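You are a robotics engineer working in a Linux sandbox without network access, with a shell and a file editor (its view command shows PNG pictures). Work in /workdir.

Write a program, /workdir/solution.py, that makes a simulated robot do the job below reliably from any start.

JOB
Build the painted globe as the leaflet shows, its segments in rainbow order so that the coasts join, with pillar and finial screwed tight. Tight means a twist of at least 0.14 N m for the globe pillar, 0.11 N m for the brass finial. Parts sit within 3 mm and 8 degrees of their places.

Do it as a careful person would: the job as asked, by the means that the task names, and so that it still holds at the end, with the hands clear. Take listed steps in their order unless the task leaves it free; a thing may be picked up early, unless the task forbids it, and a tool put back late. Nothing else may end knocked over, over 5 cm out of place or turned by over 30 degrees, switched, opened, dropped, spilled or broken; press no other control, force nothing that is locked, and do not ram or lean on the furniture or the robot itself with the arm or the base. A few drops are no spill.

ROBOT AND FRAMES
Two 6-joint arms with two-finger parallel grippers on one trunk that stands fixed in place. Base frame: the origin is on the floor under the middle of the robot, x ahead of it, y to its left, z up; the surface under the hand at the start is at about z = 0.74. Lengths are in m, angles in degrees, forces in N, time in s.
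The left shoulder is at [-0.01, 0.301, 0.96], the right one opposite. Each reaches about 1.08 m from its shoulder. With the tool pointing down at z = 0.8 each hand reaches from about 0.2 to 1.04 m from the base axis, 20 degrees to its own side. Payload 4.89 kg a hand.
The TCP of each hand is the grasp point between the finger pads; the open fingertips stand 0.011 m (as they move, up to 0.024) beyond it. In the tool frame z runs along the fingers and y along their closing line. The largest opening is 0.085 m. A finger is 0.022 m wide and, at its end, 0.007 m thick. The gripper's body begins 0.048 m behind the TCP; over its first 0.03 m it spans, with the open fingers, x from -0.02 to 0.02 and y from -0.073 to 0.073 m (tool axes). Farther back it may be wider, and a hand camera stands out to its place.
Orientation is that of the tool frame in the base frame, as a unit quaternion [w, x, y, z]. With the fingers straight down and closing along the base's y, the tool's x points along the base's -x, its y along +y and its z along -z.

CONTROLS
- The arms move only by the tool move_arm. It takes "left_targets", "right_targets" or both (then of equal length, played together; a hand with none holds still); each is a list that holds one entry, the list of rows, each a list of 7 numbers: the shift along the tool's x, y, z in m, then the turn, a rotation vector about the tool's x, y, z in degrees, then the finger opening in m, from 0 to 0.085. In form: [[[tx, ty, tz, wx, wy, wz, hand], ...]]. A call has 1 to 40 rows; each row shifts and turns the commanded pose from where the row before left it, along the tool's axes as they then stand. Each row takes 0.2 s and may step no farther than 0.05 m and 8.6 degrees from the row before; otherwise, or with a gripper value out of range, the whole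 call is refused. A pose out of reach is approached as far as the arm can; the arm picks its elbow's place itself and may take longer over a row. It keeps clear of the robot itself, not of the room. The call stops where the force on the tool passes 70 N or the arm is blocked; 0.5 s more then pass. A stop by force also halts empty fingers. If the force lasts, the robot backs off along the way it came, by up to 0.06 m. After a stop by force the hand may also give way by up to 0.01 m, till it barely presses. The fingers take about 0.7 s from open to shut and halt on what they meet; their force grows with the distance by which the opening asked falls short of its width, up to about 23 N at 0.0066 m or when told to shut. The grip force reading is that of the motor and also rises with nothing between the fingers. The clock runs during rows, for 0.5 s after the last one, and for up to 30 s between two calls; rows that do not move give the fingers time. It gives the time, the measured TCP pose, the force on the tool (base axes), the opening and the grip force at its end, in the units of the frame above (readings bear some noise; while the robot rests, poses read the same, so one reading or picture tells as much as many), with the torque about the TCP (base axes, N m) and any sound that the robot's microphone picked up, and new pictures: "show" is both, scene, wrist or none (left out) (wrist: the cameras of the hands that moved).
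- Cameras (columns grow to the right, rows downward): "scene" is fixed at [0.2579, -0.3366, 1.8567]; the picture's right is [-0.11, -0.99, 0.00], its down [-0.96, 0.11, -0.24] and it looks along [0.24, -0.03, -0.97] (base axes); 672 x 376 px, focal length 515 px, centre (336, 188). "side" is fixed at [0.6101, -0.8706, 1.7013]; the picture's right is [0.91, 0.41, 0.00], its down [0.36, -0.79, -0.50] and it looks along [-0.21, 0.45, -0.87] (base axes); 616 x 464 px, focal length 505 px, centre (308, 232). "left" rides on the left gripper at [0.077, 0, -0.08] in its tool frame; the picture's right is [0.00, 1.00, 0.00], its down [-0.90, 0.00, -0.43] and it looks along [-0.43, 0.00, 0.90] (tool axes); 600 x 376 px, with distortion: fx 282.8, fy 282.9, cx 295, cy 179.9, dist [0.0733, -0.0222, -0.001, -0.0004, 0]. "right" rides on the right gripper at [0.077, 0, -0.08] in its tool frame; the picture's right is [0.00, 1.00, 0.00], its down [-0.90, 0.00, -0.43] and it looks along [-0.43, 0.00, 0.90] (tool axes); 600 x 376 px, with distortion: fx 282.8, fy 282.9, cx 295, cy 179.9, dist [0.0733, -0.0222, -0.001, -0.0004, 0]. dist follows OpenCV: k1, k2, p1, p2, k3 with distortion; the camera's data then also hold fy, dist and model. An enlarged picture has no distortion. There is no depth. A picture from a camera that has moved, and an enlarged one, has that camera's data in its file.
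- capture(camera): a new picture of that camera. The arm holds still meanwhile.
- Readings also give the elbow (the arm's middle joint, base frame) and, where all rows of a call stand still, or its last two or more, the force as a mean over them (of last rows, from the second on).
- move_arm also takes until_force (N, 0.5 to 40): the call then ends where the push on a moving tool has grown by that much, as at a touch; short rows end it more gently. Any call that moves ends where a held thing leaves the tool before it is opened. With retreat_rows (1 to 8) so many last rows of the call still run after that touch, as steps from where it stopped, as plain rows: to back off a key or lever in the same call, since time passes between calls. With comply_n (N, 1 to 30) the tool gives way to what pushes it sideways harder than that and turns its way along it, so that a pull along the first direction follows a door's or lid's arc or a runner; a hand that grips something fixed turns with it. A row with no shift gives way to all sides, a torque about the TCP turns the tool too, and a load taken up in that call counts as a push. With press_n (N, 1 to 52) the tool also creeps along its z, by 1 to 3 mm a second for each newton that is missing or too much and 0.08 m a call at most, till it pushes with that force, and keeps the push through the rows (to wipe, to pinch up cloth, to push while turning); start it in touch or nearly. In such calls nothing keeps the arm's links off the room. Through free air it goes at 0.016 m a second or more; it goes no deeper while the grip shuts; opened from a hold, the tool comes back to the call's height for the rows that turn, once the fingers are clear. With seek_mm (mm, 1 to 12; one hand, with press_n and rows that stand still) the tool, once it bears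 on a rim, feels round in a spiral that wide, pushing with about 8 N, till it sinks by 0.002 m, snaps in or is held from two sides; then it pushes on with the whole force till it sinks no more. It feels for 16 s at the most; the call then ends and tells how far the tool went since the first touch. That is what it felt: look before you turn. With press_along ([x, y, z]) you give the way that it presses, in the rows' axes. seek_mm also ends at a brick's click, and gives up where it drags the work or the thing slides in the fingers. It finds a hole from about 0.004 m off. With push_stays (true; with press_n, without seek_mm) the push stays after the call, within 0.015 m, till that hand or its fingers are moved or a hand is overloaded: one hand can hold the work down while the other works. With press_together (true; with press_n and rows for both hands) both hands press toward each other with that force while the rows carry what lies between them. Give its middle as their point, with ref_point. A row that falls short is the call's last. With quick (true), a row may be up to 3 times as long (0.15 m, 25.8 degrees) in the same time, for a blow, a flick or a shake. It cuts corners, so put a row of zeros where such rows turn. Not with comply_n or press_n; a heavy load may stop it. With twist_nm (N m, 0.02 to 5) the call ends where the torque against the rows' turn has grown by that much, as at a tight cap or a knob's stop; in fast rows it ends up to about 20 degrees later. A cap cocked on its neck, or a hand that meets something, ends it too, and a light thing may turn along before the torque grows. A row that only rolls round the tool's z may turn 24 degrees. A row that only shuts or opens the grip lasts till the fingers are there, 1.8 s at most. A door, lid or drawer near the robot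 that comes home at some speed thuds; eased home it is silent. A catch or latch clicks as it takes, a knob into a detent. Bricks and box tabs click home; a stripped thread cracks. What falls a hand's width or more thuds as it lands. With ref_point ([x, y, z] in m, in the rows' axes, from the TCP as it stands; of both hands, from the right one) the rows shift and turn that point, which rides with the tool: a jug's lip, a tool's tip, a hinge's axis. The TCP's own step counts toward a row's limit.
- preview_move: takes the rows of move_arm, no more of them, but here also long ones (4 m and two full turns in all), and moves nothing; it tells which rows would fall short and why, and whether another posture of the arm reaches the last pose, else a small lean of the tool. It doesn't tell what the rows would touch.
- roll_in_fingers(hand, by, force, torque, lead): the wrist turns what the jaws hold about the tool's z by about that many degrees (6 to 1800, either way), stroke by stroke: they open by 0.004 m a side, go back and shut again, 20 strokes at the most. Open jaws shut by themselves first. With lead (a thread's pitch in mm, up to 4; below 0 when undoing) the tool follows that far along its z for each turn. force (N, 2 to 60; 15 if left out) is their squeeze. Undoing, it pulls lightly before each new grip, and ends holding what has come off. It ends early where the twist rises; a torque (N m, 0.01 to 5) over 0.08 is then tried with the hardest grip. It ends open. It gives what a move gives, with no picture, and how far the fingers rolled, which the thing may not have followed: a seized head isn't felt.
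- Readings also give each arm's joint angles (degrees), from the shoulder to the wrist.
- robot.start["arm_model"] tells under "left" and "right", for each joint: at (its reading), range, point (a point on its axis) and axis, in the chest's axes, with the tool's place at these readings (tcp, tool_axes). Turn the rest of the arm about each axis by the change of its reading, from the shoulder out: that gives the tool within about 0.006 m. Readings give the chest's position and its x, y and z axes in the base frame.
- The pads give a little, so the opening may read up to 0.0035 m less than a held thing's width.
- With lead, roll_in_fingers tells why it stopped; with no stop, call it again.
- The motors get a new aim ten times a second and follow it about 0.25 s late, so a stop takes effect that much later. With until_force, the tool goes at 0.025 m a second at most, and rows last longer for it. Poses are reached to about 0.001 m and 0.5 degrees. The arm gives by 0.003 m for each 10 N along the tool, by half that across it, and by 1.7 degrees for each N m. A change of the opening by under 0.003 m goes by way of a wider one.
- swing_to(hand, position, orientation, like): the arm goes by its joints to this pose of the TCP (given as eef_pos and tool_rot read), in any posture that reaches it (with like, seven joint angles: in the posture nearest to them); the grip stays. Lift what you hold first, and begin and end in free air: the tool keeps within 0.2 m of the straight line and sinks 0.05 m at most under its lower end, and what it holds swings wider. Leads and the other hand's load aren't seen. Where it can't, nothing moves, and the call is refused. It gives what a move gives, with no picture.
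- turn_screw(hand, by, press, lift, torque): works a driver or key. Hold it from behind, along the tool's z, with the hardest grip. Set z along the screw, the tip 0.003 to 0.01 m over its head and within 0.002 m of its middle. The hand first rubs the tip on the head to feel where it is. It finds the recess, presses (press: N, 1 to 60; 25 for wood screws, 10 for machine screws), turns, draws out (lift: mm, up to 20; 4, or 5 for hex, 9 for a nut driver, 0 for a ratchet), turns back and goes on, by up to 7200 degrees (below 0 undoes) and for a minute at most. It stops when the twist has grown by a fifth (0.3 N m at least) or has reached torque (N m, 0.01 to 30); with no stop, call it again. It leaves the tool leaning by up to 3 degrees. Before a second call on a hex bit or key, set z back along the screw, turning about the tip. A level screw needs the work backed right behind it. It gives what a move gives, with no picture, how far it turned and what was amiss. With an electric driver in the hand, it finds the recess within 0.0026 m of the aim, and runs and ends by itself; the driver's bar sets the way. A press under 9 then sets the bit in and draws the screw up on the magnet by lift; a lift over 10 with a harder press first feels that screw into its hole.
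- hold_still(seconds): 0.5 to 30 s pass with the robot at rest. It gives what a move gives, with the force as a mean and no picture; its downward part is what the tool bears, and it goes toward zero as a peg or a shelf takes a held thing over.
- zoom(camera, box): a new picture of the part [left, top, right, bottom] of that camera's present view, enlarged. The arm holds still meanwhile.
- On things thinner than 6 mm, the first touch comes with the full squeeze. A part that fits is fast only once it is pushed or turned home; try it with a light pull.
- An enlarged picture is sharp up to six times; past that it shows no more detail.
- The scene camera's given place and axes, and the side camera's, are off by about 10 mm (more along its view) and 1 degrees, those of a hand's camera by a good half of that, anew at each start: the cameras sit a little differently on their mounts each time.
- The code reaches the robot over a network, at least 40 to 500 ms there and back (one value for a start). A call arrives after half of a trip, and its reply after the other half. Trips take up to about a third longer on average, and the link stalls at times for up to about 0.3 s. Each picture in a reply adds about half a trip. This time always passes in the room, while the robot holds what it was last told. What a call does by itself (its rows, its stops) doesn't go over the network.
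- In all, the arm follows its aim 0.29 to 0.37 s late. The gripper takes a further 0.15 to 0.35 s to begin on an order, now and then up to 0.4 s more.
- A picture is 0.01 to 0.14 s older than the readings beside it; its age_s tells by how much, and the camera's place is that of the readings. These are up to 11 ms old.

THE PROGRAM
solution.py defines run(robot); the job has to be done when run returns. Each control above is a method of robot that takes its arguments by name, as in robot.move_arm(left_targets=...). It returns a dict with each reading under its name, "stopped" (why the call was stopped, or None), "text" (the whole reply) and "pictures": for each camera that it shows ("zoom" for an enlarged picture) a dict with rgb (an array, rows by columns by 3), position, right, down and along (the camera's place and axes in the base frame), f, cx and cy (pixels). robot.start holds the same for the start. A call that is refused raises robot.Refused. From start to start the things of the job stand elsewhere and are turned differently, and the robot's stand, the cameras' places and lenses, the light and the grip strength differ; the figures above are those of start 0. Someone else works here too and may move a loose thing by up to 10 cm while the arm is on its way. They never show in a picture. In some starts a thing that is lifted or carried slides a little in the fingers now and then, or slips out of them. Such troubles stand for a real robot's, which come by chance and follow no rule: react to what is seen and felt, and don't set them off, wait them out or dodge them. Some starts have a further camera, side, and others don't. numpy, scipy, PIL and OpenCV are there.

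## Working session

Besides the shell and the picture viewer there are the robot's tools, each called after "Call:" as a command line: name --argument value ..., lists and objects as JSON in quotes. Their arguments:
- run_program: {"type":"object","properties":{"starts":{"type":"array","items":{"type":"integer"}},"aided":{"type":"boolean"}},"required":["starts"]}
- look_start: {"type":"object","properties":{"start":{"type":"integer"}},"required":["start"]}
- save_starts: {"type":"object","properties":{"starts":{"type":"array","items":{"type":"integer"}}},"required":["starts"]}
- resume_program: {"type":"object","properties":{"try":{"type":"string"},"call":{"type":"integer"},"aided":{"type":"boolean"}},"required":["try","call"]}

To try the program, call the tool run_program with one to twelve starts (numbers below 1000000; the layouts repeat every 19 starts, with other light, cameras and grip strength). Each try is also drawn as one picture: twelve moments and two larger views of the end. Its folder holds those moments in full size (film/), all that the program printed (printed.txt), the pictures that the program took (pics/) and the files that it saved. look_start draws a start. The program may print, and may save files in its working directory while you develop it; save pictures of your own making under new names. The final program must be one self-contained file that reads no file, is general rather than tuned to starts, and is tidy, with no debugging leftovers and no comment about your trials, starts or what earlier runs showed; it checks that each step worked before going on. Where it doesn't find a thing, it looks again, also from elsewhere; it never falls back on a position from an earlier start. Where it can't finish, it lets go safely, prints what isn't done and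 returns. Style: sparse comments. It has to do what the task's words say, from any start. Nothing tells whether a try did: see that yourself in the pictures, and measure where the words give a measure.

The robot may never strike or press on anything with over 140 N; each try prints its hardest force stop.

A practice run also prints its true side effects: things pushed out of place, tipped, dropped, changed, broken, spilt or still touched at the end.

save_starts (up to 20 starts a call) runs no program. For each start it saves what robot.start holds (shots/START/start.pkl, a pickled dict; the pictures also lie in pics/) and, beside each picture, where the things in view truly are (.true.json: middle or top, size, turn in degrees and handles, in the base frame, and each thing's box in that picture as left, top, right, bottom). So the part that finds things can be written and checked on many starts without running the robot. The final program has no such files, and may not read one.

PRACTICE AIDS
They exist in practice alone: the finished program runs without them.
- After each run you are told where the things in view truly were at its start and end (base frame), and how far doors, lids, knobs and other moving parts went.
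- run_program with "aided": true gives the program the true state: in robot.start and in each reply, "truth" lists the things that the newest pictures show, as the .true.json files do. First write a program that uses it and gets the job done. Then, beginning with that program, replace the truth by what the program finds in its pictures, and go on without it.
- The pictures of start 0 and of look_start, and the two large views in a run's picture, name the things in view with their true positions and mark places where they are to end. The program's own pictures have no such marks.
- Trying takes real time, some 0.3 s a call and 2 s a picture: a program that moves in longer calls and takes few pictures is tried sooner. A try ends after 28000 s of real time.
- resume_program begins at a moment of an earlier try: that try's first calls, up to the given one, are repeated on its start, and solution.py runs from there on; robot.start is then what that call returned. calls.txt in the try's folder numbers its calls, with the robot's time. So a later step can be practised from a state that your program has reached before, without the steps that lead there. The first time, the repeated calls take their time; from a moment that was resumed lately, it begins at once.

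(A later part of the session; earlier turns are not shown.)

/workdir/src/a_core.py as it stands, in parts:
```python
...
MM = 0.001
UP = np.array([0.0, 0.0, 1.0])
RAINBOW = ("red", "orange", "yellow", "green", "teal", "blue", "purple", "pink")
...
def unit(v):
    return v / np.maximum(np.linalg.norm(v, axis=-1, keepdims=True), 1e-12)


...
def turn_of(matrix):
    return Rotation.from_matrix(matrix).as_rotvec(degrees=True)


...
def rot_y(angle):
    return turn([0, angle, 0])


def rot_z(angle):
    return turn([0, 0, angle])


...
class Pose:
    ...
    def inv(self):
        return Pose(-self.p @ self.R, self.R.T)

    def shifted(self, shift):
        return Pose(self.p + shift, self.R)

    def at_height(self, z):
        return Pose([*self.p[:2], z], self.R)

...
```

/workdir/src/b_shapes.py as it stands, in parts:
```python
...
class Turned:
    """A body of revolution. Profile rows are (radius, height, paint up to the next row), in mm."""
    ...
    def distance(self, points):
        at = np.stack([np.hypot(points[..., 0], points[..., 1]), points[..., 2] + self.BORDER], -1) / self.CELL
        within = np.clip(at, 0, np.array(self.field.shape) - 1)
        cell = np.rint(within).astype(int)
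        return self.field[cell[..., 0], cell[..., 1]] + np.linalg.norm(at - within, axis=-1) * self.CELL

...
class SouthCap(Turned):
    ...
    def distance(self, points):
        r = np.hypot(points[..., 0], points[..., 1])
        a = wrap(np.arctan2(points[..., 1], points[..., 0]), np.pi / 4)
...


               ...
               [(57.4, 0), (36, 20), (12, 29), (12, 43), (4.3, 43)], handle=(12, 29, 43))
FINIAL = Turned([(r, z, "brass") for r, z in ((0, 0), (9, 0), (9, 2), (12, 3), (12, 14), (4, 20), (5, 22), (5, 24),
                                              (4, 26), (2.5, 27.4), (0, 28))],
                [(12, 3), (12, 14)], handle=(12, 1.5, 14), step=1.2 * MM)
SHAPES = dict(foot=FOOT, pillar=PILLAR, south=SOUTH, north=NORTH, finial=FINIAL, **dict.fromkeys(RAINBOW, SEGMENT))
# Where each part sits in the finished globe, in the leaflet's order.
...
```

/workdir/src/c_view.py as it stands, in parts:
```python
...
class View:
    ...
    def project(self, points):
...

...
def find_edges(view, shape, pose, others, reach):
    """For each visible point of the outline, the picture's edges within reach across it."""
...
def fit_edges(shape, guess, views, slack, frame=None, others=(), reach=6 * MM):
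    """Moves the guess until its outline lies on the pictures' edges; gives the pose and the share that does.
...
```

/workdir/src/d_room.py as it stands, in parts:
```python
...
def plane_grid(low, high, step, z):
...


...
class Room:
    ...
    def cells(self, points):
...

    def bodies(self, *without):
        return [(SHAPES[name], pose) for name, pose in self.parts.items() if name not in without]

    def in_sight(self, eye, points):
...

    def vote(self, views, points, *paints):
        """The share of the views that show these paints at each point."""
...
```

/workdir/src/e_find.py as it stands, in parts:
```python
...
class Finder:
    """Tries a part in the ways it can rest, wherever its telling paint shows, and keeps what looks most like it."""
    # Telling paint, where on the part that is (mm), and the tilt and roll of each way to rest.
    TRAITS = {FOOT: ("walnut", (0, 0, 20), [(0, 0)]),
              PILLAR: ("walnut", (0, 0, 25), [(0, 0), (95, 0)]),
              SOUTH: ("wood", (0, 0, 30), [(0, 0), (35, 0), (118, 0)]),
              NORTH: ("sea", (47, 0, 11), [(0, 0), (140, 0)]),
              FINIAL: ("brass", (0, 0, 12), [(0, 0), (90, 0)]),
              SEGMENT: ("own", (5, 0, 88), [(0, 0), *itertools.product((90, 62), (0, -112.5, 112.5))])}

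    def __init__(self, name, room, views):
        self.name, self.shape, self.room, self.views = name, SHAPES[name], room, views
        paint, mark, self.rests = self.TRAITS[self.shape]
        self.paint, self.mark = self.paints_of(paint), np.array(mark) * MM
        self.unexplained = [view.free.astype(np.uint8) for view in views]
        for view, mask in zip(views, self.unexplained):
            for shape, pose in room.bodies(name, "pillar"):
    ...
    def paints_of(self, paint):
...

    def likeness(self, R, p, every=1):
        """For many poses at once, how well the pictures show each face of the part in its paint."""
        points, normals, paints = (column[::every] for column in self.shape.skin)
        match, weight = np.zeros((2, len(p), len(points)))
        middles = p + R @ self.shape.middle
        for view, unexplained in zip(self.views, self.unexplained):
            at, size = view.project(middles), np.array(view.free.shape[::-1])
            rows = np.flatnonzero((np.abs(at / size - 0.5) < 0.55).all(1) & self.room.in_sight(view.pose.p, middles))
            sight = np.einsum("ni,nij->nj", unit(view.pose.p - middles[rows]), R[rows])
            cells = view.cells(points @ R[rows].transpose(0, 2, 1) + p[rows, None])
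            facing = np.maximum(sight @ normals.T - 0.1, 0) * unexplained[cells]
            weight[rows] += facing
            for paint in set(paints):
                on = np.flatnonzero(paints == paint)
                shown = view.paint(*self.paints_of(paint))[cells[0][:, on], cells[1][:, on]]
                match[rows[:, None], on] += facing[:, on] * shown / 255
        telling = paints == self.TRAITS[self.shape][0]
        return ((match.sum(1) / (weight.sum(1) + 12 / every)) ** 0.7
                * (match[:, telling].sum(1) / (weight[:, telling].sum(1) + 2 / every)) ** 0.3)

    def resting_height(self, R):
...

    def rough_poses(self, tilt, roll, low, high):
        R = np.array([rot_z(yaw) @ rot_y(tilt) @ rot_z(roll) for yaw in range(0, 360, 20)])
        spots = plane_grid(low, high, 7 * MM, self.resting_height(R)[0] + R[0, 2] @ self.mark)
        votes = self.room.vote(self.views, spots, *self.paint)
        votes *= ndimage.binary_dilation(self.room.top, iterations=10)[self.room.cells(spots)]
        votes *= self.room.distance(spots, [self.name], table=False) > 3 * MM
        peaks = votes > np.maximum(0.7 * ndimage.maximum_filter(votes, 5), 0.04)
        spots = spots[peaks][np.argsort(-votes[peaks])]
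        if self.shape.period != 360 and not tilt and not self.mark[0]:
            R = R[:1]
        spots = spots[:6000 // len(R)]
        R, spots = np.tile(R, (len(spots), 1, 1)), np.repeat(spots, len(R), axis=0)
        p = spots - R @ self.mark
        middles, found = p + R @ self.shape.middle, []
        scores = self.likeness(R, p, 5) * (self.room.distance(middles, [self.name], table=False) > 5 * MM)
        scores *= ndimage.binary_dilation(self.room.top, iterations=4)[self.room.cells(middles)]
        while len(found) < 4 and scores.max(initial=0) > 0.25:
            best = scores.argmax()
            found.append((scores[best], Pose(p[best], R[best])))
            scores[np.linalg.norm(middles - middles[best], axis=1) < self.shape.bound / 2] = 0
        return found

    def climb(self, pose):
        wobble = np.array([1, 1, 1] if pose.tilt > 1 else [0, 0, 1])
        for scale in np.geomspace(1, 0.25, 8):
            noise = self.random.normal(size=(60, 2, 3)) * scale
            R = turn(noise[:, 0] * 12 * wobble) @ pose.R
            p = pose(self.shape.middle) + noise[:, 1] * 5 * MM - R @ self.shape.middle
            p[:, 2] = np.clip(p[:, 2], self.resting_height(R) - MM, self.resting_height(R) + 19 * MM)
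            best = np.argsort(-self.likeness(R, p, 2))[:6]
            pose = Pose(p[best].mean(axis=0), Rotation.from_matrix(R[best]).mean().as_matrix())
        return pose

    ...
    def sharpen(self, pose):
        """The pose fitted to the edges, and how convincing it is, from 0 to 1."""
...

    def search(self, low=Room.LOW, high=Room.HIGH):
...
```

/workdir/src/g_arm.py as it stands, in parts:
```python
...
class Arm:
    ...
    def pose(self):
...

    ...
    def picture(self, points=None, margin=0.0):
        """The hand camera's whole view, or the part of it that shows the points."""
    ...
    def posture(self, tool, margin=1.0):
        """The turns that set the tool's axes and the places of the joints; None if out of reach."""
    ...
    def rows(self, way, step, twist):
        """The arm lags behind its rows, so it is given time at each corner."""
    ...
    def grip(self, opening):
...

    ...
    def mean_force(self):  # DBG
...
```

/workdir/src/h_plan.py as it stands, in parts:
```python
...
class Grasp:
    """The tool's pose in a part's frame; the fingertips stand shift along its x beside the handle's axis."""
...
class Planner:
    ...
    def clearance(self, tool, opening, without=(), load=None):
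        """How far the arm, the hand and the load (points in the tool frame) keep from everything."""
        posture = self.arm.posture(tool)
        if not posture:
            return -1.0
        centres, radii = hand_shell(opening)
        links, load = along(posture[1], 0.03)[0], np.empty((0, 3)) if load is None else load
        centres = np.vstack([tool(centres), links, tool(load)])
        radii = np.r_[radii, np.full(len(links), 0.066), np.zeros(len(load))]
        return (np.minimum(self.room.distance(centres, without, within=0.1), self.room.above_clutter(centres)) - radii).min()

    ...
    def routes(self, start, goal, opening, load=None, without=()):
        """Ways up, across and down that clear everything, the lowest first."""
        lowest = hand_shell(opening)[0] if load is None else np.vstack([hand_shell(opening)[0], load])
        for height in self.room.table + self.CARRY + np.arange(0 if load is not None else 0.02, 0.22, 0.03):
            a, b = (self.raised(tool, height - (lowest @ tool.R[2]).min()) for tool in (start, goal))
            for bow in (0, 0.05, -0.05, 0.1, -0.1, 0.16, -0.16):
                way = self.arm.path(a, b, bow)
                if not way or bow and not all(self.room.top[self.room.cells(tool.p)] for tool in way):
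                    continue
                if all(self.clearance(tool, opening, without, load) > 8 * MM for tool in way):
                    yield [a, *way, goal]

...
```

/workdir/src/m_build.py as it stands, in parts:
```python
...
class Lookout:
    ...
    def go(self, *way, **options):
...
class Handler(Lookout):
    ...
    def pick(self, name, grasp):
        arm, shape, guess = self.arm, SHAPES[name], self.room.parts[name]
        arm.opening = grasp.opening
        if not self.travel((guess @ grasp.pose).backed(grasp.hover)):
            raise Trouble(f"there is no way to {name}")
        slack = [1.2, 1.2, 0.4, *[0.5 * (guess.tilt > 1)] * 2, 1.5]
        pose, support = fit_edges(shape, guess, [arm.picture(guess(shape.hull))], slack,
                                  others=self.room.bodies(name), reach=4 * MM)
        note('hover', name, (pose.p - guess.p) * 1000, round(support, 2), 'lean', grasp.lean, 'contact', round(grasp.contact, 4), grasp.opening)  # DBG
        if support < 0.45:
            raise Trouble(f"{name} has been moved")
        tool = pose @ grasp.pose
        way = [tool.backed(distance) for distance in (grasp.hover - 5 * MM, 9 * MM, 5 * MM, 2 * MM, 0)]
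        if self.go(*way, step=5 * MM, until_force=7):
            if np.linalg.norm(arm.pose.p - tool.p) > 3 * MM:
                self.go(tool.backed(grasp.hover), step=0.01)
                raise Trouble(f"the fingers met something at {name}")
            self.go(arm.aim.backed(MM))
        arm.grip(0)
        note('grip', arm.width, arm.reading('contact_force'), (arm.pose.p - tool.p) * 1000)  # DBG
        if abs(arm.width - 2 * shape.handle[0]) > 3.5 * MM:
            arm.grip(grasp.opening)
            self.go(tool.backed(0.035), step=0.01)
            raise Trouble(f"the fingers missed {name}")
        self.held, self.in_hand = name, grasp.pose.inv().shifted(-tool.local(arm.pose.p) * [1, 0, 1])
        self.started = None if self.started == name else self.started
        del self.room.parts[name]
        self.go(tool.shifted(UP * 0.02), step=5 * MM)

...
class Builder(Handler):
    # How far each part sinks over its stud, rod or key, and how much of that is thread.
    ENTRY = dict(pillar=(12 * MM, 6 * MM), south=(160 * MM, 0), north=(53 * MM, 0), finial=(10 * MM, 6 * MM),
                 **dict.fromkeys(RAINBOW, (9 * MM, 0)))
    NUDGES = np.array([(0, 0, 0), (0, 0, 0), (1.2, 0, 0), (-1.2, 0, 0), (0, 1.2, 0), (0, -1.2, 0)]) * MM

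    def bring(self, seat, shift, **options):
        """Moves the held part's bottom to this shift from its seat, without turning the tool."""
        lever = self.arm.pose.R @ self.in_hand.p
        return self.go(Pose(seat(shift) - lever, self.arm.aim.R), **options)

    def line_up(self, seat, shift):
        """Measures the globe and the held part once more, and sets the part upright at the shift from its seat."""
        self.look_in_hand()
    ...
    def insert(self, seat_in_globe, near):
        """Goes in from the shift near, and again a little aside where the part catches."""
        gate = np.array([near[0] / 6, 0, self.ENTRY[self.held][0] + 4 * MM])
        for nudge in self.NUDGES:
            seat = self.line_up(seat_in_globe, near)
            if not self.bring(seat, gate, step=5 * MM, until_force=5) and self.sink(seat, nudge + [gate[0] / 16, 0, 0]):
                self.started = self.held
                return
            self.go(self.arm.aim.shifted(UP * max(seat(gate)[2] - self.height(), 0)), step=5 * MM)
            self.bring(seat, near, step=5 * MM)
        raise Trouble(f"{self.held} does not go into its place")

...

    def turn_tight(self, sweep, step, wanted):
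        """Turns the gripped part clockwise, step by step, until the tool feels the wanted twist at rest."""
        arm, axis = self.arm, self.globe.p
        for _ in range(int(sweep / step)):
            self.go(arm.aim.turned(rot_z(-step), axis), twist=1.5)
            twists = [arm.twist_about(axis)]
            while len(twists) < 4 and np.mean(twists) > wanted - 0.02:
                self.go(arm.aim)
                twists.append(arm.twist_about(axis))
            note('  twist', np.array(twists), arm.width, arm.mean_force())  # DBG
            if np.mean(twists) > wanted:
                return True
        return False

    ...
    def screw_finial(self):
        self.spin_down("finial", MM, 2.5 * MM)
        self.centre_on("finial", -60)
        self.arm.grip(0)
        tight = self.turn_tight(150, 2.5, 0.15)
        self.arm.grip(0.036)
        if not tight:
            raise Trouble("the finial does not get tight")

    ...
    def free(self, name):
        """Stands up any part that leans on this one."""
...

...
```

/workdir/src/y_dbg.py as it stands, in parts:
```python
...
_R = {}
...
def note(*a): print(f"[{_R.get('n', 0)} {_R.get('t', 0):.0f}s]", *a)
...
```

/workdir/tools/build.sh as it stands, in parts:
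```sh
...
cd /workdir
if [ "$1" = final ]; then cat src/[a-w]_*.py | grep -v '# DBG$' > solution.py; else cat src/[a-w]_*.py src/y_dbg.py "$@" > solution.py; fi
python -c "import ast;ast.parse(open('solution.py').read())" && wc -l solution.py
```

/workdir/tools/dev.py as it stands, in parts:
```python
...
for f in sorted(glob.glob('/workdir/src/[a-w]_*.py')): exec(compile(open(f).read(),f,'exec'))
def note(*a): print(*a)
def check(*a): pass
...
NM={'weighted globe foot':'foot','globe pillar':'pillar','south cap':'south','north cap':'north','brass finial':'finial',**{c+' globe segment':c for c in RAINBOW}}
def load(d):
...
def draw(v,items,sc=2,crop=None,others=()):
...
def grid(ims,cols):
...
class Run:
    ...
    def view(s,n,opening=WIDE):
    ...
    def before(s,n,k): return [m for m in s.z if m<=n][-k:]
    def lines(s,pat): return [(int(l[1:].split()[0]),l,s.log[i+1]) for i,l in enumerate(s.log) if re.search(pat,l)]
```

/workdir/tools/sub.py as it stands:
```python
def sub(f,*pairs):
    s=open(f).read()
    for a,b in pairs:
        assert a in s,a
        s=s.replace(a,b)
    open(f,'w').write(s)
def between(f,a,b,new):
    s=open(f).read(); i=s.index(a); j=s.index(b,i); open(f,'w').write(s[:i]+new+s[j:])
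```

```bash
cd /workdir && export OMP_NUM_THREADS=1 OPENBLAS_NUM_THREADS=1 && cat > tools/t11.py <<'E'
exec(open('tools/dev.py').read())
ims=[]
for d in ('022_start11','022_start13','022_start18'):
    R=Run(d); n,l,_=R.lines('locate finial')[-1]; p=np.array(re.findall(r'\[([-\d\. ]+)\]',l)[-1].split(),float)*MM
    n2,l2,_=R.lines('hover finial')[-1]; dp=np.array(re.findall(r'\[([-\d\. ]+)\]',l2)[0].split(),float)*MM
    for m in R.before(n,2)[:1]: ims.append(draw(R.view(m),[(FINIAL,Pose(p))],3,(420,420)))
    v=R.view(R.before(n2,1)[0],.038); ims.append(draw(v,[(FINIAL,Pose(p+dp))],420/v.rgb.shape[0],(420,420)))
    n3=R.lines('in hand finial')[0][0]; v=R.view(R.before(n3,1)[0],.024); g=Grasp(FINIAL,0,0,0,FINIAL.handle[1],.014)
    print(v.rgb.shape,v.f); ims.append(draw(v,[(FINIAL,v.tool@g.pose.inv())],1500/v.f,(420,420)))
cv2.imwrite('v/a.png',grid(ims,3))
E
python tools/t11.py
```

```text
(377, 600, 3) 943.8
(377, 600, 3) 963.3
(377, 600, 3) 882.0
```

View /workdir/v/a.png

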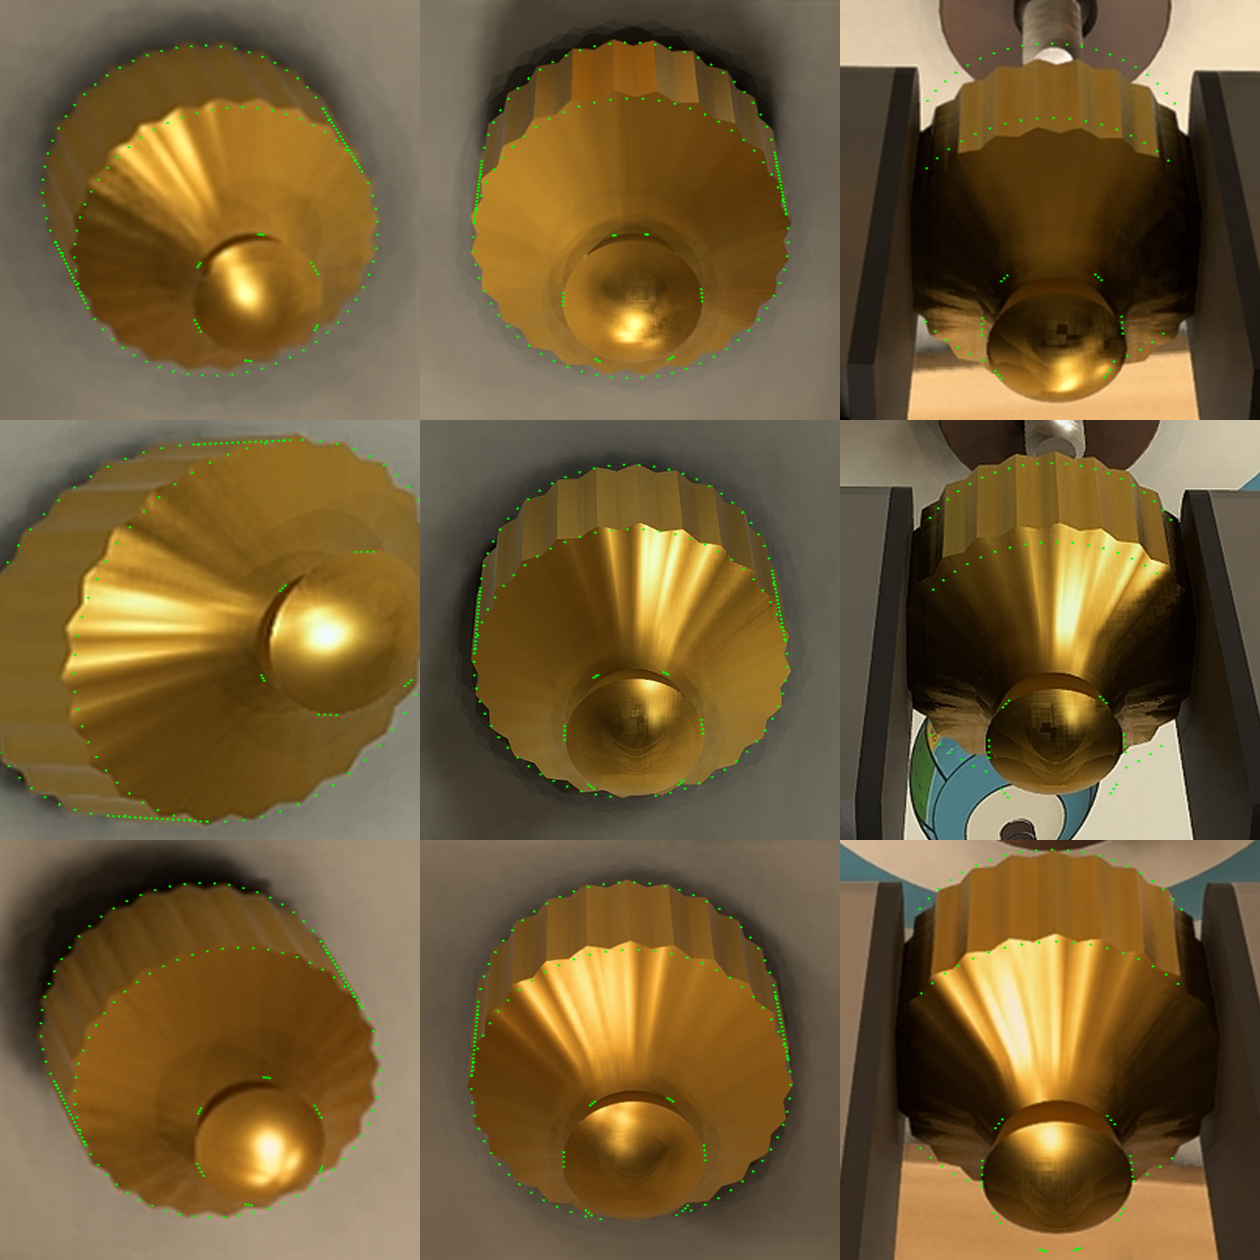

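```bash
cd /workdir && export OMP_NUM_THREADS=1 OPENBLAS_NUM_THREADS=1 && cat > tools/t11.py <<'E'
exec(open('tools/dev.py').read())
D=[]
vec=lambda l,i: np.array(re.findall(r'\[([-\d\. ]+)\]',l)[i].split(),float)*MM
for d in ('022_start2','022_start11','022_start13','022_start15','022_start18'):
    R=Run(d); n,l,_=R.lines('locate finial')[-1]; p=vec(l,-1)
    n2,l2,_=R.lines('hover finial')[-1]; V=[R.view(m) for m in R.before(n,3)]+[R.view(R.before(n2,1)[0],.038)]
    n3=[x[0] for x in R.lines('in hand finial') if x[0]>n2][0]; v=R.view(R.before(n3,1)[0],.024)
    off=vec([x[1] for x in R.lines(' grip ') if x[0]>n2][0],-1); zt=vec(R.lines(' level ')[0][1],0)[2]
    g=Grasp(FINIAL,0,0,0,FINIAL.handle[1],.014)
    D.append((Pose(p).at_height(zt),V,v,g.pose.inv().shifted(-(off@V[-1].tool.R)*[1,0,1])))
def mk(r,z0,z1,rb,zb): return Turned([(a,z,'brass') for a,z in ((0,0),(9,0),(9,z0-1),(r,z0),(r,z1),(4,20),(rb,zb),(3,27),(0,28))],[(r,z0),(r,z1),(rb,zb)],handle=(12,1.5,14),step=1.2*MM)
x=np.array([11.7,3,14,5,23.])
for it in range(4):
    S=mk(*x); rows=[]; rhs=[]
    for k,(p,V,v,ih) in enumerate(D):
        q,s=fit_edges(S,p,V,[3,3,0,0,0,0],reach=2*MM)
        for w in V:
            L,A,lev,st,px=find_edges(w,S,q,(),.8*MM); m=lev-(q(L)*A).sum(1)[:,None]; wt=st*np.exp(-.5*(m/.0005)**2); b=wt.argmax(1); m=m[np.arange(len(m)),b]; ok=wt.max(1)>.15
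            rad=(unit(L*[1,1,0])*A).sum(1); z=L[:,2]/MM; J=np.zeros((len(L),5+2*len(D)))
            J[:,0]=rad*(z<15); J[:,1]=A[:,2]*(abs(z-x[1])<.01); J[:,2]=A[:,2]*(abs(z-x[2])<.01); J[:,3]=rad*(abs(z-x[4])<.01); J[:,4]=A[:,2]*(abs(z-x[4])<.01); J[:,5+2*k:7+2*k]=A[:,:2]
            ok&=np.abs(J[:,:5]).sum(1)>0; rows.append(J[ok]); rhs.append(m[ok]/MM)
    x+=np.linalg.lstsq(np.vstack(rows),np.concatenate(rhs),rcond=None)[0][:5]; print(x)
S=mk(*x)
for p,V,v,ih in D:
    pads=v.tool@Pose(UP*.017); q,s=fit_edges(S,v.tool@ih,[v],[2.5,.4,5,.7,4,4],pads); q,s=fit_edges(S,q,[v],[2.5,.4,5,.7,4,4],pads,reach=2*MM)
    d=pads.inv()@q@ih.inv()@v.tool.inv()@pads; print(d.p*1000,turn_of(d.R),s)
E
python tools/t11.py
```

```text
[11.9   2.85 13.26  4.99 22.93]
[12.    2.89 12.97  4.98 22.92]
[12.02  2.91 12.88  4.97 22.9 ]
[12.03  2.92 12.86  4.98 22.89]
[-0.36  0.29  1.31] [ 0.19 -0.19 -0.4 ] 0.9894736842105263
[-0.33  0.32  0.  ] [ 0.09 -0.45 -0.74] 0.9895833333333334
[-0.24 -0.21 -0.09] [-0.02  0.08 -0.38] 0.968421052631579
[-0.38  0.19 -1.2 ] [ 0.22 -0.41 -0.33] 0.9361702127659575
[-0.46  0.1   0.01] [-0.22 -0.02 -0.15] 0.9052631578947369
```

```bash
cd /workdir && export OMP_NUM_THREADS=1 OPENBLAS_NUM_THREADS=1 && python - <<'E'
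exec(open('tools/sub.py').read())
between('src/b_shapes.py','FINIAL = Turned','SHAPES = dict','''FINIAL = Turned([(r, z, "brass") for r, z in ((0, 0), (9, 0), (9, 2), (12, 3), (12, 13), (4, 20), (5, 23), (3, 27),
                                              (0, 28))],
                [(12, 3), (12, 13), (5, 23)], handle=(12, 1.5, 13), step=1.2 * MM)
''')
sub('src/h_plan.py',("""        posture = self.arm.posture(tool)
        if not posture:
            return -1.0""","""        posture = self.arm.posture(tool, 0)
        if not posture:
            return -1.0"""),
("""                if not way or bow and not all(self.room.top[self.room.cells(tool.p)] for tool in way):
                    continue
                if all(self.clearance(tool, opening, without, load) > 8 * MM for tool in way):""",
"""                if not way or bow and load is not None and not all(map(self.room.over_table, way)):
                    continue
                if all(self.clearance(tool, opening, without, load) > 8 * MM for tool in way):"""))
sub('src/d_room.py',("""    def bodies(self, *without):""","""    def over_table(self, pose):
        return self.top[self.cells(pose.p)]

    def bodies(self, *without):"""))
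sub('src/m_build.py',("""        self.arm.grip(0)
        tight = self.turn_tight(150, 2.5, 0.15)""","""        tight = self.turn_tight(150, 2.5, 0.15, 3 * MM)"""),
("""                arm.grip(0)
                self.go(arm.aim.shifted(UP * -1.5 * MM))
                tight = self.turn_tight(sweep, 4, 0.18)""","""                tight = self.turn_tight(sweep, 4, 0.18, 1.5 * MM)"""),
('''    def turn_tight(self, sweep, step, wanted):
        """Turns the gripped part clockwise, step by step, until the tool feels the wanted twist at rest."""
        arm, axis = self.arm, self.globe.p
''','''    def turn_tight(self, sweep, step, wanted, dip):
        """Grips, bears down so that the foot holds, and turns in steps until the wanted twist is felt at rest."""
        arm, axis = self.arm, self.globe.p
        arm.grip(0)
        self.go(arm.aim.shifted(-UP * dip))
'''),
("""            note('  twist', np.array(twists), arm.width, arm.mean_force())  # DBG""",
"""            arm.picture(self.globe.p[None]); note('  twist', np.array(twists), arm.width, arm.mean_force(), round(arm.pose.yaw, 1), yaws())  # DBG"""),
("""    NUDGES = np.array([(0, 0, 0), (0, 0, 0), (1.2, 0, 0), (-1.2, 0, 0), (0, 1.2, 0), (0, -1.2, 0)]) * MM
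""","""    NUDGES = [rot_z(angle)[:, 0] * radius * MM for radius, angles in
              ((0, (0, 0)), (1.2, range(0, 360, 60)), (2.2, range(15, 360, 45))) for angle in angles]
"""),
("for nudge in self.NUDGES:","for nudge in self.NUDGES[:8 if self.held in RAINBOW else None]:"))
open('src/y_dbg.py','a').write("def yaws(): return {k: t['yaw'] for k, t in _R.get('T', {}).items() if k in ('foot', 'pillar', 'north', 'finial')}\n")
E
(python tools/t7.py runs/013_start43 runs/013_start46 runs/013_start57 > /tmp/o1.txt; cp v/a.png v/b.png) & sleep 1; python tools/t7.py runs/013_start47 runs/013_start48 runs/013_start39 runs/013_start42 > /tmp/o2.txt; wait; cat /tmp/o1.txt /tmp/o2.txt; python tools/mont.py v/c.png 1 1 v/b.png
```

```text
leaflet 459 10 0.93 [ 816.22 -241.95] 8.0
leaflet 131 10 0.93 [788.87 229.61] -0.3
runs/013_start43 [([0.786, 0.23, 0.873], -90.0), ([0.814, -0.243, 0.873], -82.0)] 2
   foot 0.88/0.00 1s; nort 0.90/0.00 1s; red 0.69/0.00 t92 1s; oran 0.77/0.00 2s; yell 0.83/0.27 2s; gree 0.84/0.00 2s; teal 0.72/0.00 t83 1s; blue 0.82/0.30 2s; purp 0.60/0.00 t92 1s; pink 0.76/0.30 2s; sout 0.87/0.40 8s; pill 0.73/0.20 2s; fini 0.25/0.00 BAD e677 t87/0 [ 0.29 -0.84  0.76] 1s
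leaflet 537 6 0.82 [ 816.66 -359.73] -2.1
leaflet 117 10 0.9 [786.46 230.62] 0.0
runs/013_start46 [([0.786, 0.23, 0.873], -90.0), ([0.811, -0.36, 0.873], -91.0)] 2
   foot 0.87/0.00 1s; nort 0.89/0.00 1s; red 0.78/0.00 1s; oran 0.75/0.00 t92 1s; yell 0.70/0.00 t92 1s; gree 0.83/0.00 1s; teal 0.80/0.00 1s; blue 0.77/0.00 2s; purp 0.78/0.00 1s; pink 0.79/0.00 1s; sout 0.86/0.45 9s; pill 0.77/0.22 2s; fini 0.51/0.25 1s
leaflet 326 7 0.87 [ 812.94 -303.25] 10.9
leaflet 57 13 0.89 [791.88 287.55] 0.7
runs/013_start57 [([0.808, -0.304, 0.873], -78.0), ([0.786, 0.28, 0.873], -90.0)] 2
   foot 0.90/0.00 1s; nort 0.90/0.00 1s; red 0.16/0.15 t125 BAD e587 t125/92 [0.49 0.53 0.8 ] 1s; oran 0.84/0.00 2s; yell 0.79/0.00 1s; gree 0.73/0.00 t91 1s; teal 0.81/0.00 1s; blue 0.81/0.30 1s; purp 0.87/0.00 1s; pink 0.83/0.00 1s; sout 0.89/0.50 11s; pill 0.76/0.25 2s; fini 0.60/0.42 2s
leaflet 419 7 0.9 [ 819.09 -306.38] -2.4
leaflet 24 15 0.95 [789.16 330.76] -0.1
runs/013_start47 [([0.816, -0.307, 0.873], -92.0)] 2
   foot 0.83/0.00 1s; nort 0.89/0.00 1s; red 0.15/0.15 t80 BAD e19 t80/90 [0.58 0.05 0.75] 1s; oran 0.72/0.22 2s; yell 0.70/0.00 1s; gree 0.76/0.00 1s; teal 0.81/0.00 1s; blue 0.77/0.00 1s; purp 0.49/0.25 t80 2s; pink 0.75/0.00 1s; sout 0.83/0.24 12s; pill 0.79/0.19 2s; fini 0.51/0.42 1s
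leaflet 413 9 0.94 [ 798.27 -270.39] 0.2
leaflet 45 14 0.96 [788.36 330.38] -0.1
runs/013_start48 [([0.796, -0.271, 0.873], -90.0)] 2
   foot 0.86/0.00 1s; nort 0.91/0.00 1s; red 0.78/0.33 2s; oran 0.79/0.25 2s; yell 0.76/0.28 2s; gree 0.70/0.20 t58 2s; teal 0.84/0.00 1s; blue 0.23/0.18 t84 BAD e9 t84/92 [0.35 0.1  0.76] 1s; purp 0.19/0.00 t98 BAD e56 t98/90 [ 0.6  -0.    0.78] 1s; pink 0.77/0.00 1s; sout 0.90/0.00 7s; pill 0.65/0.21 2s; fini 0.46/0.37 1s
leaflet 527 8 0.97 [ 829.62 -232.9 ] 7.3
runs/013_start39 [([0.827, -0.234, 0.873], -83.0)] 1
   foot 0.86/0.00 1s; nort 0.91/0.00 1s; red 0.78/0.00 1s; oran 0.77/0.00 2s; yell 0.72/0.00 1s; gree 0.80/0.00 1s; teal 0.74/0.00 1s; blue 0.81/0.00 1s; purp 0.57/0.00 t91 1s; pink 0.82/0.00 1s; sout 0.87/0.22 11s; pill 0.73/0.21 2s; fini 0.50/0.40 2s
leaflet 412 8 0.89 [ 825.85 -263.34] 15.0
leaflet 12 15 0.47 [795.72 299.97] -4.1
runs/013_start42 [([0.824, -0.263, 0.873], -75.0)] 2
   foot 0.89/0.00 1s; nort 0.92/0.00 1s; red 0.72/0.00 t83 1s; oran 0.81/0.00 2s; yell 0.81/0.00 1s; gree 0.85/0.00 1s; teal 0.81/0.00 1s; blue 0.82/0.00 1s; purp 0.83/0.00 1s; pink 0.83/0.00 1s; sout 0.89/0.22 11s; pill 0.80/0.24 2s; fini 0.67/0.50 1s
```

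```bash
cd /workdir && export OMP_NUM_THREADS=1 OPENBLAS_NUM_THREADS=1 && cat > tools/t12.py <<'E'
exec(open('tools/dev.py').read())
ims=[]
for a in sys.argv[1:]:
    s,n=a.split(':'); d='runs/013_start'+s; S,C,T,m,pts=load(d); room=Room(.74,S,[Pose(*v) for v in pickle.load(open(d+'/leaf.pkl','rb'))])
    t=[t for t in T if NM.get(t['name'])==n][0]; c=np.array(t['centre']); i=np.argwhere(room.top); print(a,c,t['tilt'],'top',room.LOW+i.min(0)*room.CELL,room.LOW+i.max(0)*room.CELL)
    V=[v for v in S if v.free[v.cells(c)] and room.in_sight(v.pose.p,c)]; print(len(V))
    V.sort(key=lambda v:np.linalg.norm(v.pose.p-c))
    row=[cv2.resize(cv2.getRectSubPix(v.rgb[...,::-1].copy(),(110,110),tuple(map(float,v.project(c)))),None,fx=1.7,fy=1.7) for v in V[:7]]
    ims+=row+[np.zeros((187,187,3),np.uint8)]*(7-len(row))
cv2.imwrite('v/a.png',grid(ims,7))
E
python tools/t12.py 43:finial 57:red 47:red 48:blue 48:purple
```

```text
43:finial [ 0.66 -0.27  0.75] 0 top [ 0.29 -0.82] [0.99 0.46]
12
57:red [ 0.8  -0.02  0.77] 92 top [ 0.3  -0.77] [0.99 0.5 ]
8
47:red [0.57 0.11 0.76] 90 top [ 0.29 -0.72] [0.99 0.5 ]
8
48:blue [0.34 0.15 0.77] 92 top [ 0.3  -0.72] [0.99 0.5 ]
5
48:purple [0.65 0.09 0.76] 90 top [ 0.3  -0.72] [0.99 0.5 ]
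8
```

View /workdir/v/a.png

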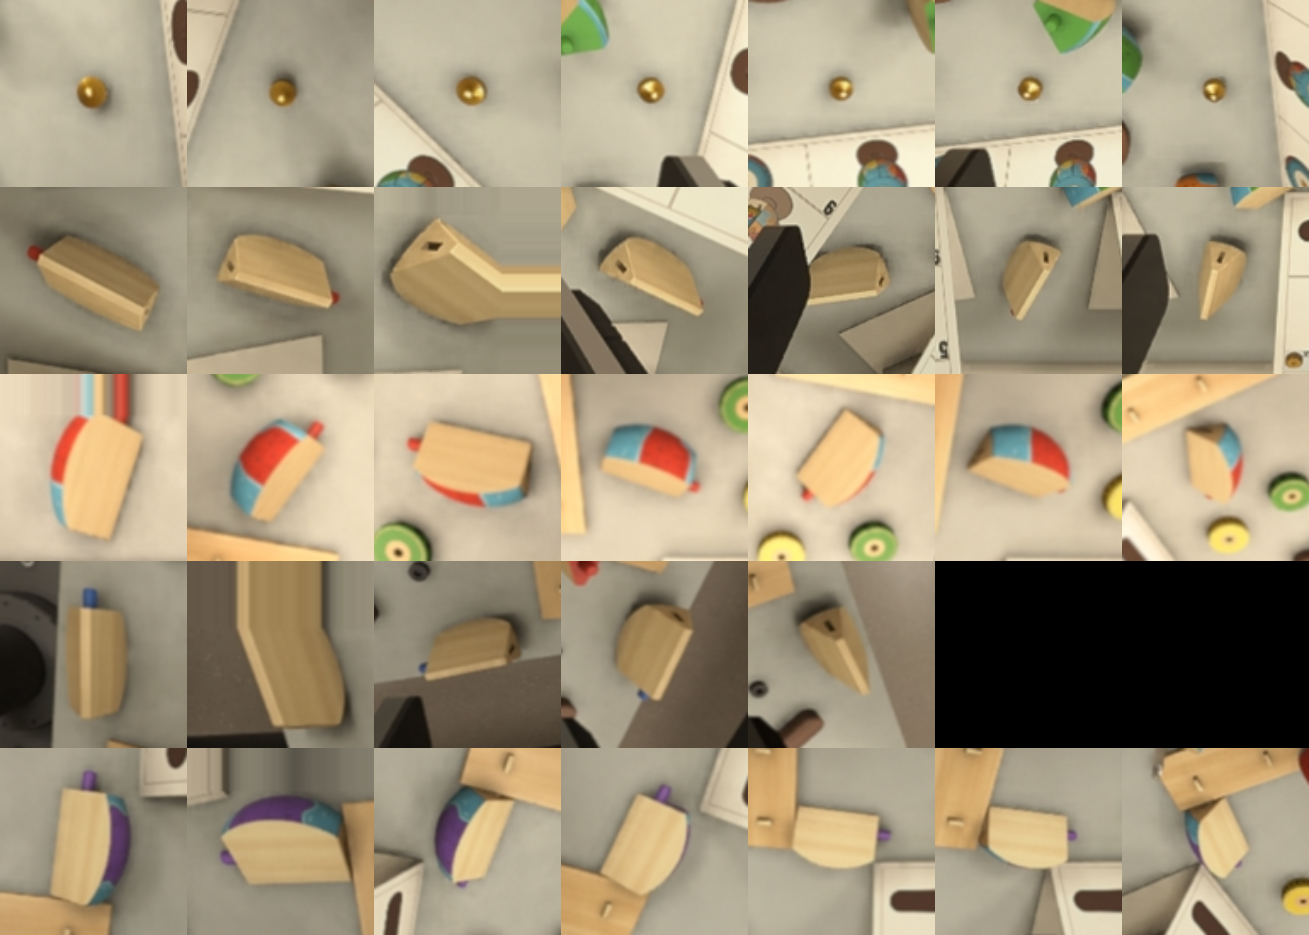

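```bash
cd /workdir && export OMP_NUM_THREADS=1 OPENBLAS_NUM_THREADS=1 && cat > /tmp/a.py <<'E'
exec(open('tools/dev.py').read())
for s in (39,41,42,43,45,46,47,48,50,54,55,57):
    d=f'runs/013_start{s}'; S,C,T,m,pts=load(d); room=Room(.74,S,[Pose(*v) for v in pickle.load(open(d+'/leaf.pkl','rb'))])
    c=np.array([t for t in T if NM.get(t['name'])=='finial'][0]['centre']); p=Pose(c-FINIAL.middle)
    H=[]
    for v in S:
        if v.free[v.cells(c)] and room.in_sight(v.pose.p,c):
            P,N,_=FINIAL.skin; k=N@unit(v.pose.p-c)>.5; ce=v.cells(p(P[k])); H.append(np.c_[v.shades[0][ce],v.shades[1][ce]/50,v.lit[ce]])
    H=np.vstack(H); F=Finder('finial',room,S)
    print(s,np.percentile(H[:,0],[20,50,80]),np.percentile(H[:,1],[20,50,80]),H[:,2].mean().round(2),F.likeness(p.R[None],p.p[None]),round(F.sharpen(p)[1],2),room.distance(c[None],table=False))
E
python /tmp/a.py
```

```text
39 [37. 39. 42.] [0.38 0.6  0.74] 1.0 [0.56] 0.51 [0.08]
41 [39. 41. 43.] [0.3  0.52 0.7 ] 1.0 [0.49] 0.47 [0.06]
42 [37. 39. 41.] [0.44 0.68 0.8 ] 0.98 [0.69] 0.68 [0.08]
43 [38. 40. 43.] [0.34 0.52 0.68] 1.0 [0.48] 0.44 [0.06]
45 [37. 39. 40.] [0.42 0.68 0.76] 1.0 [0.65] 0.59 [0.08]
46 [38. 39. 42.] [0.38 0.58 0.72] 1.0 [0.57] 0.51 [0.08]
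47 [35. 38. 42.] [0.26 0.36 0.58] 1.0 [0.27] 0.13 [0.08]
48 [38. 40. 43.] [0.4  0.58 0.7 ] 1.0 [0.5] 0.46 [0.04]
50 [39. 41. 57.] [0.32 0.5  0.66] 1.0 [0.39] 0.32 [0.07]
54 [36. 37. 42.] [0.32 0.36 0.66] 1.0 [0.28] 0.17 [0.08]
55 [38. 40. 43.] [0.4  0.6  0.74] 1.0 [0.56] 0.51 [0.08]
57 [38. 39. 42.] [0.46 0.64 0.76] 1.0 [0.66] 0.6 [0.08]
```

```bash
cd /workdir && export OMP_NUM_THREADS=1 OPENBLAS_NUM_THREADS=1 && python - <<'E'
exec(open('tools/sub.py').read())
between('src/e_find.py','    def rough_poses','    def climb','''    def rough_poses(self, tilt, roll, low, high):
        """Poses that put the telling paint where it shows, and the body where its other paints show."""
        room, shape = self.room, self.shape
        yaws = range(0, 360, 15) if shape.period == 360 or tilt or self.mark[0] else [0]
        R = np.array([rot_z(yaw) @ rot_y(tilt) @ rot_z(roll) for yaw in yaws])
        spots = plane_grid(low, high, 5 * MM, self.resting_height(R)[0] + R[0, 2] @ self.mark)
        spots = spots[ndimage.binary_dilation(room.top, iterations=10)[room.cells(spots)]]
        votes = room.vote(self.views, spots, *self.paint) * (room.distance(spots, [self.name], table=False) > 3 * MM)
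        best = np.argsort(-votes)[:min(1500, np.sum(votes > 0.03))]
        spots, votes = (np.repeat(column[best], len(R), axis=0) for column in (spots, votes))
        R = np.tile(R, (len(best), 1, 1))
        middles = spots + R @ (shape.middle - self.mark)
        paints = sorted({name for paint in set(shape.skin[2]) for name in self.paints_of(paint)})
        for share in (1, 1.7):
            votes = votes * room.vote(self.views, spots + share * (middles - spots), *paints) ** 3
        votes *= ndimage.binary_dilation(room.top, iterations=3)[room.cells(middles)]
        votes *= room.distance(middles, [self.name], table=False) > 5 * MM
        best = np.argsort(-votes)[:min(1500, np.sum(votes > 0))]
        R, middles, found = R[best], middles[best], []
        scores = self.likeness(R, middles - R @ shape.middle, 5)
        while len(found) < 4 and scores.max(initial=0) > 0.22:
            best = scores.argmax()
            found.append((scores[best], Pose(middles[best] - R[best] @ shape.middle, R[best])))
            scores[np.linalg.norm(middles - middles[best], axis=1) < shape.bound / 2] = 0
        return found

''')
sub('src/e_find.py',("""        points, normals, paints = (column[::every] for column in self.shape.skin)
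""","""        chosen = (np.arange(len(self.shape.skin[0])) % every == 0) | (self.shape.skin[2] == "own")
        points, normals, paints = (column[chosen] for column in self.shape.skin)
"""),("""        telling = paints == self.TRAITS[self.shape][0]
""","""        match, weight = (column * np.where(paints == "own", 1, every) for column in (match, weight))
        telling = paints == self.TRAITS[self.shape][0]
"""),("12 / every","12"),("2 / every","2"),("(5, 0, 88)","(0, 0, 92)"))
E
sed -i 's/^def note(\*a): print(\*a)/def note(*a):\n    if os.environ.get("V"): print(*a)/' tools/dev.py
(python tools/t7.py runs/013_start{43,46,57,41,45,50} > /tmp/o1.txt; cp v/a.png v/b.png) & sleep 1; python tools/t7.py runs/013_start{47,48,39,42,54,55} > /tmp/o2.txt; wait; cat /tmp/o1.txt /tmp/o2.txt | sed 's/\[(.*)\]//'
```

```text
runs/013_start43  2
   foot 0.89/0.00 1s; nort 0.91/0.00 1s; red 0.69/0.00 t92 1s; oran 0.77/0.00 2s; yell 0.83/0.38 2s; gree 0.84/0.00 2s; teal 0.72/0.00 t83 2s; blue 0.82/0.35 3s; purp 0.60/0.00 t92 1s; pink 0.76/0.34 3s; sout 0.87/0.46 8s; pill 0.73/0.22 2s; fini 0.19/0.17 BAD e665 t75/0 [ 0.29 -0.83  0.76] 1s
runs/013_start46  2
   foot 0.88/0.00 0s; nort 0.90/0.00 1s; red 0.78/0.00 2s; oran 0.75/0.00 t93 2s; yell 0.70/0.00 t92 2s; gree 0.83/0.00 2s; teal 0.80/0.00 2s; blue 0.77/0.00 2s; purp 0.78/0.00 2s; pink 0.79/0.00 2s; sout 0.86/0.26 10s; pill 0.77/0.21 2s; fini 0.50/0.32 1s
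runs/013_start57  2
   foot 0.90/0.00 1s; nort 0.90/0.00 1s; red 0.46/0.00 t93 1s; oran 0.84/0.00 2s; yell 0.79/0.00 2s; gree 0.73/0.30 t91 2s; teal 0.81/0.00 2s; blue 0.81/0.00 2s; purp 0.87/0.00 2s; pink 0.83/0.00 2s; sout 0.89/0.46 9s; pill 0.77/0.24 2s; fini 0.60/0.43 1s
runs/013_start41  2
   foot 0.86/0.00 1s; nort 0.92/0.00 1s; red 0.82/0.00 2s; oran 0.71/0.00 2s; yell 0.70/0.00 t83 2s; gree 0.82/0.00 2s; teal 0.80/0.00 1s; blue 0.81/0.00 2s; purp 0.77/0.29 3s; pink 0.79/0.00 2s; sout 0.89/0.29 10s; pill 0.73/0.34 2s; fini 0.47/0.41 1s
runs/013_start45  2
   foot 0.86/0.00 1s; nort 0.92/0.00 1s; red 0.77/0.00 1s; oran 0.81/0.00 2s; yell 0.77/0.34 2s; gree 0.82/0.28 3s; teal 0.75/0.00 2s; blue 0.87/0.00 2s; purp 0.67/0.00 t90 2s; pink 0.80/0.00 1s; sout 0.90/0.44 9s; pill 0.76/0.26 2s; fini 0.65/0.47 1s
runs/013_start50  1
   foot 0.85/0.00 1s; nort 0.88/0.00 1s; red 0.79/0.00 2s; oran 0.79/0.18 2s; yell 0.73/0.00 2s; gree 0.59/0.20 t90 3s; teal 0.78/0.00 2s; blue 0.79/0.00 2s; purp 0.80/0.00 2s; pink 0.78/0.00 1s; sout 0.85/0.21 9s; pill 0.74/0.25 2s; fini 0.42/0.31 1s
runs/013_start47  2
   foot 0.83/0.00 1s; nort 0.89/0.00 1s; red 0.61/0.00 t89 2s; oran 0.72/0.24 3s; yell 0.70/0.00 2s; gree 0.75/0.00 2s; teal 0.81/0.00 2s; blue 0.77/0.00 2s; purp 0.49/0.24 t80 3s; pink 0.75/0.00 2s; sout 0.83/0.22 11s; pill 0.80/0.24 3s; fini 0.52/0.51 BAD e8 t84/0 [ 0.5  -0.13  0.75] 1s
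runs/013_start48  2
   foot 0.86/0.00 1s; nort 0.91/0.00 1s; red 0.78/0.33 3s; oran 0.79/0.29 3s; yell 0.76/0.41 3s; gree 0.70/0.00 t58 2s; teal 0.84/0.00 1s; blue 0.63/0.00 t92 1s; purp 0.64/0.23 t89 2s; pink 0.77/0.00 2s; sout 0.90/0.43 9s; pill 0.65/0.26 2s; fini 0.46/0.34 1s
runs/013_start39  1
   foot 0.86/0.00 1s; nort 0.91/0.00 1s; red 0.78/0.00 2s; oran 0.76/0.00 2s; yell 0.72/0.00 1s; gree 0.80/0.00 2s; teal 0.74/0.00 2s; blue 0.80/0.00 2s; purp 0.58/0.00 t91 1s; pink 0.82/0.00 1s; sout 0.87/0.49 8s; pill 0.73/0.22 2s; fini 0.50/0.40 1s
runs/013_start42  2
   foot 0.89/0.00 1s; nort 0.91/0.00 1s; red 0.72/0.00 t83 1s; oran 0.81/0.00 2s; yell 0.81/0.00 1s; gree 0.85/0.00 2s; teal 0.81/0.00 1s; blue 0.82/0.00 1s; purp 0.83/0.00 1s; pink 0.83/0.00 1s; sout 0.88/0.50 9s; pill 0.79/0.28 2s; fini 0.67/0.48 1s
runs/013_start54  2
   foot 0.82/0.00 1s; nort 0.87/0.00 1s; red 0.81/0.00 1s; oran 0.78/0.00 2s; yell 0.62/0.00 t84 2s; gree 0.76/0.00 t66 2s; teal 0.77/0.00 1s; blue 0.75/0.25 2s; purp 0.80/0.00 2s; pink 0.82/0.00 2s; sout 0.89/0.29 10s; pill 0.76/0.22 2s; fini 0.53/0.52 1s
runs/013_start55  1
   foot 0.87/0.00 1s; nort 0.92/0.00 1s; red 0.80/0.00 2s; oran 0.68/0.00 t92 2s; yell 0.66/0.00 1s; gree 0.79/0.41 2s; teal 0.82/0.00 1s; blue 0.86/0.00 2s; purp 0.75/0.00 1s; pink 0.83/0.33 2s; sout 0.89/0.36 7s; pill 0.78/0.26 2s; fini 0.52/0.36 1s
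```

```bash
cd /workdir && export OMP_NUM_THREADS=1 OPENBLAS_NUM_THREADS=1 && python - <<'E'
exec(open('tools/sub.py').read())
sub('src/e_find.py',("""        votes *= ndimage.binary_dilation(room.top, iterations=3)[room.cells(middles)]
        votes *= room.distance(middles, [self.name], table=False) > 5 * MM
""","""        votes *= room.top[room.cells(middles)] & (room.distance(middles, [self.name], table=False) > 5 * MM)
"""))
E
cat > /tmp/a.py <<'E'
exec(open('tools/dev.py').read())
for s in (43,47,50,41):
    d=f'runs/013_start{s}'; S,C,T,m,pts=load(d); room=Room(.74,S,[Pose(*v) for v in pickle.load(open(d+'/leaf.pkl','rb'))])
    room.parts={n:Pose(*v) for n,v in pickle.load(open(d+'/parts.pkl','rb')).items()}
    F=Finder('finial',room,S); print(s,[t for t in T if NM.get(t['name'])=='finial'][0]['centre'])
    for r in F.rests: print([(round(float(a),2),b.p[:2]) for a,b in F.rough_poses(*r,Room.LOW,Room.HIGH)])
    print([(round(float(a),2),b.p[:2],round(b.tilt)) for b,a in F.search()])
E
python /tmp/a.py
```

```text
43 [0.656, -0.272, 0.754]
[(0.48, array([ 0.66, -0.27])), (0.31, array([ 0.66, -0.26])), (0.28, array([ 0.67, -0.27])), (0.28, array([ 0.66, -0.28]))]
[(0.49, array([ 0.65, -0.28])), (0.41, array([ 0.28, -0.82])), (0.41, array([ 0.65, -0.27])), (0.41, array([ 0.66, -0.28]))]
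[(0.18, array([ 0.29, -0.83]), 75)]
47 [0.498, -0.12, 0.754]
[(0.73, array([ 0.5 , -0.12])), (0.38, array([ 0.51, -0.13])), (0.33, array([ 0.49, -0.12])), (0.32, array([ 0.5 , -0.13]))]
[(0.75, array([ 0.51, -0.11])), (0.62, array([ 0.5 , -0.13])), (0.5, array([ 0.5 , -0.12])), (0.41, array([ 0.5 , -0.12]))]
[(0.52, array([ 0.5 , -0.13]), 84), (0.51, array([ 0.5 , -0.12]), 1), (0.4, array([ 0.5 , -0.11]), 79)]
50 [0.711, -0.307, 0.754]
[(0.47, array([ 0.71, -0.31])), (0.38, array([0.45, 0.26])), (0.38, array([0.45, 0.25])), (0.31, array([ 0.72, -0.31]))]
[(0.51, array([ 0.7 , -0.32])), (0.48, array([0.44, 0.24])), (0.47, array([0.45, 0.26])), (0.43, array([ 0.7, -0.3]))]
[(0.42, array([ 0.71, -0.31]), 0), (0.31, array([0.45, 0.24]), 114), (0.3, array([ 0.71, -0.31]), 106), (0.3, array([0.44, 0.26]), 63), (0.29, array([ 0.7, -0.3]), 102)]
41 [0.724, -0.275, 0.754]
[(0.51, array([ 0.73, -0.28])), (0.46, array([0.45, 0.3 ])), (0.37, array([ 0.73, -0.27])), (0.35, array([0.44, 0.3 ]))]
[(0.54, array([ 0.71, -0.28])), (0.52, array([0.45, 0.29])), (0.48, array([ 0.73, -0.27])), (0.47, array([ 0.73, -0.28]))]
[(0.47, array([ 0.72, -0.28]), 0), (0.41, array([0.45, 0.3 ]), 1), (0.37, array([ 0.73, -0.28]), 69), (0.36, array([ 0.72, -0.28]), 113), (0.33, array([ 0.73, -0.27]), 86), (0.29, array([0.45, 0.29]), 74)]
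```

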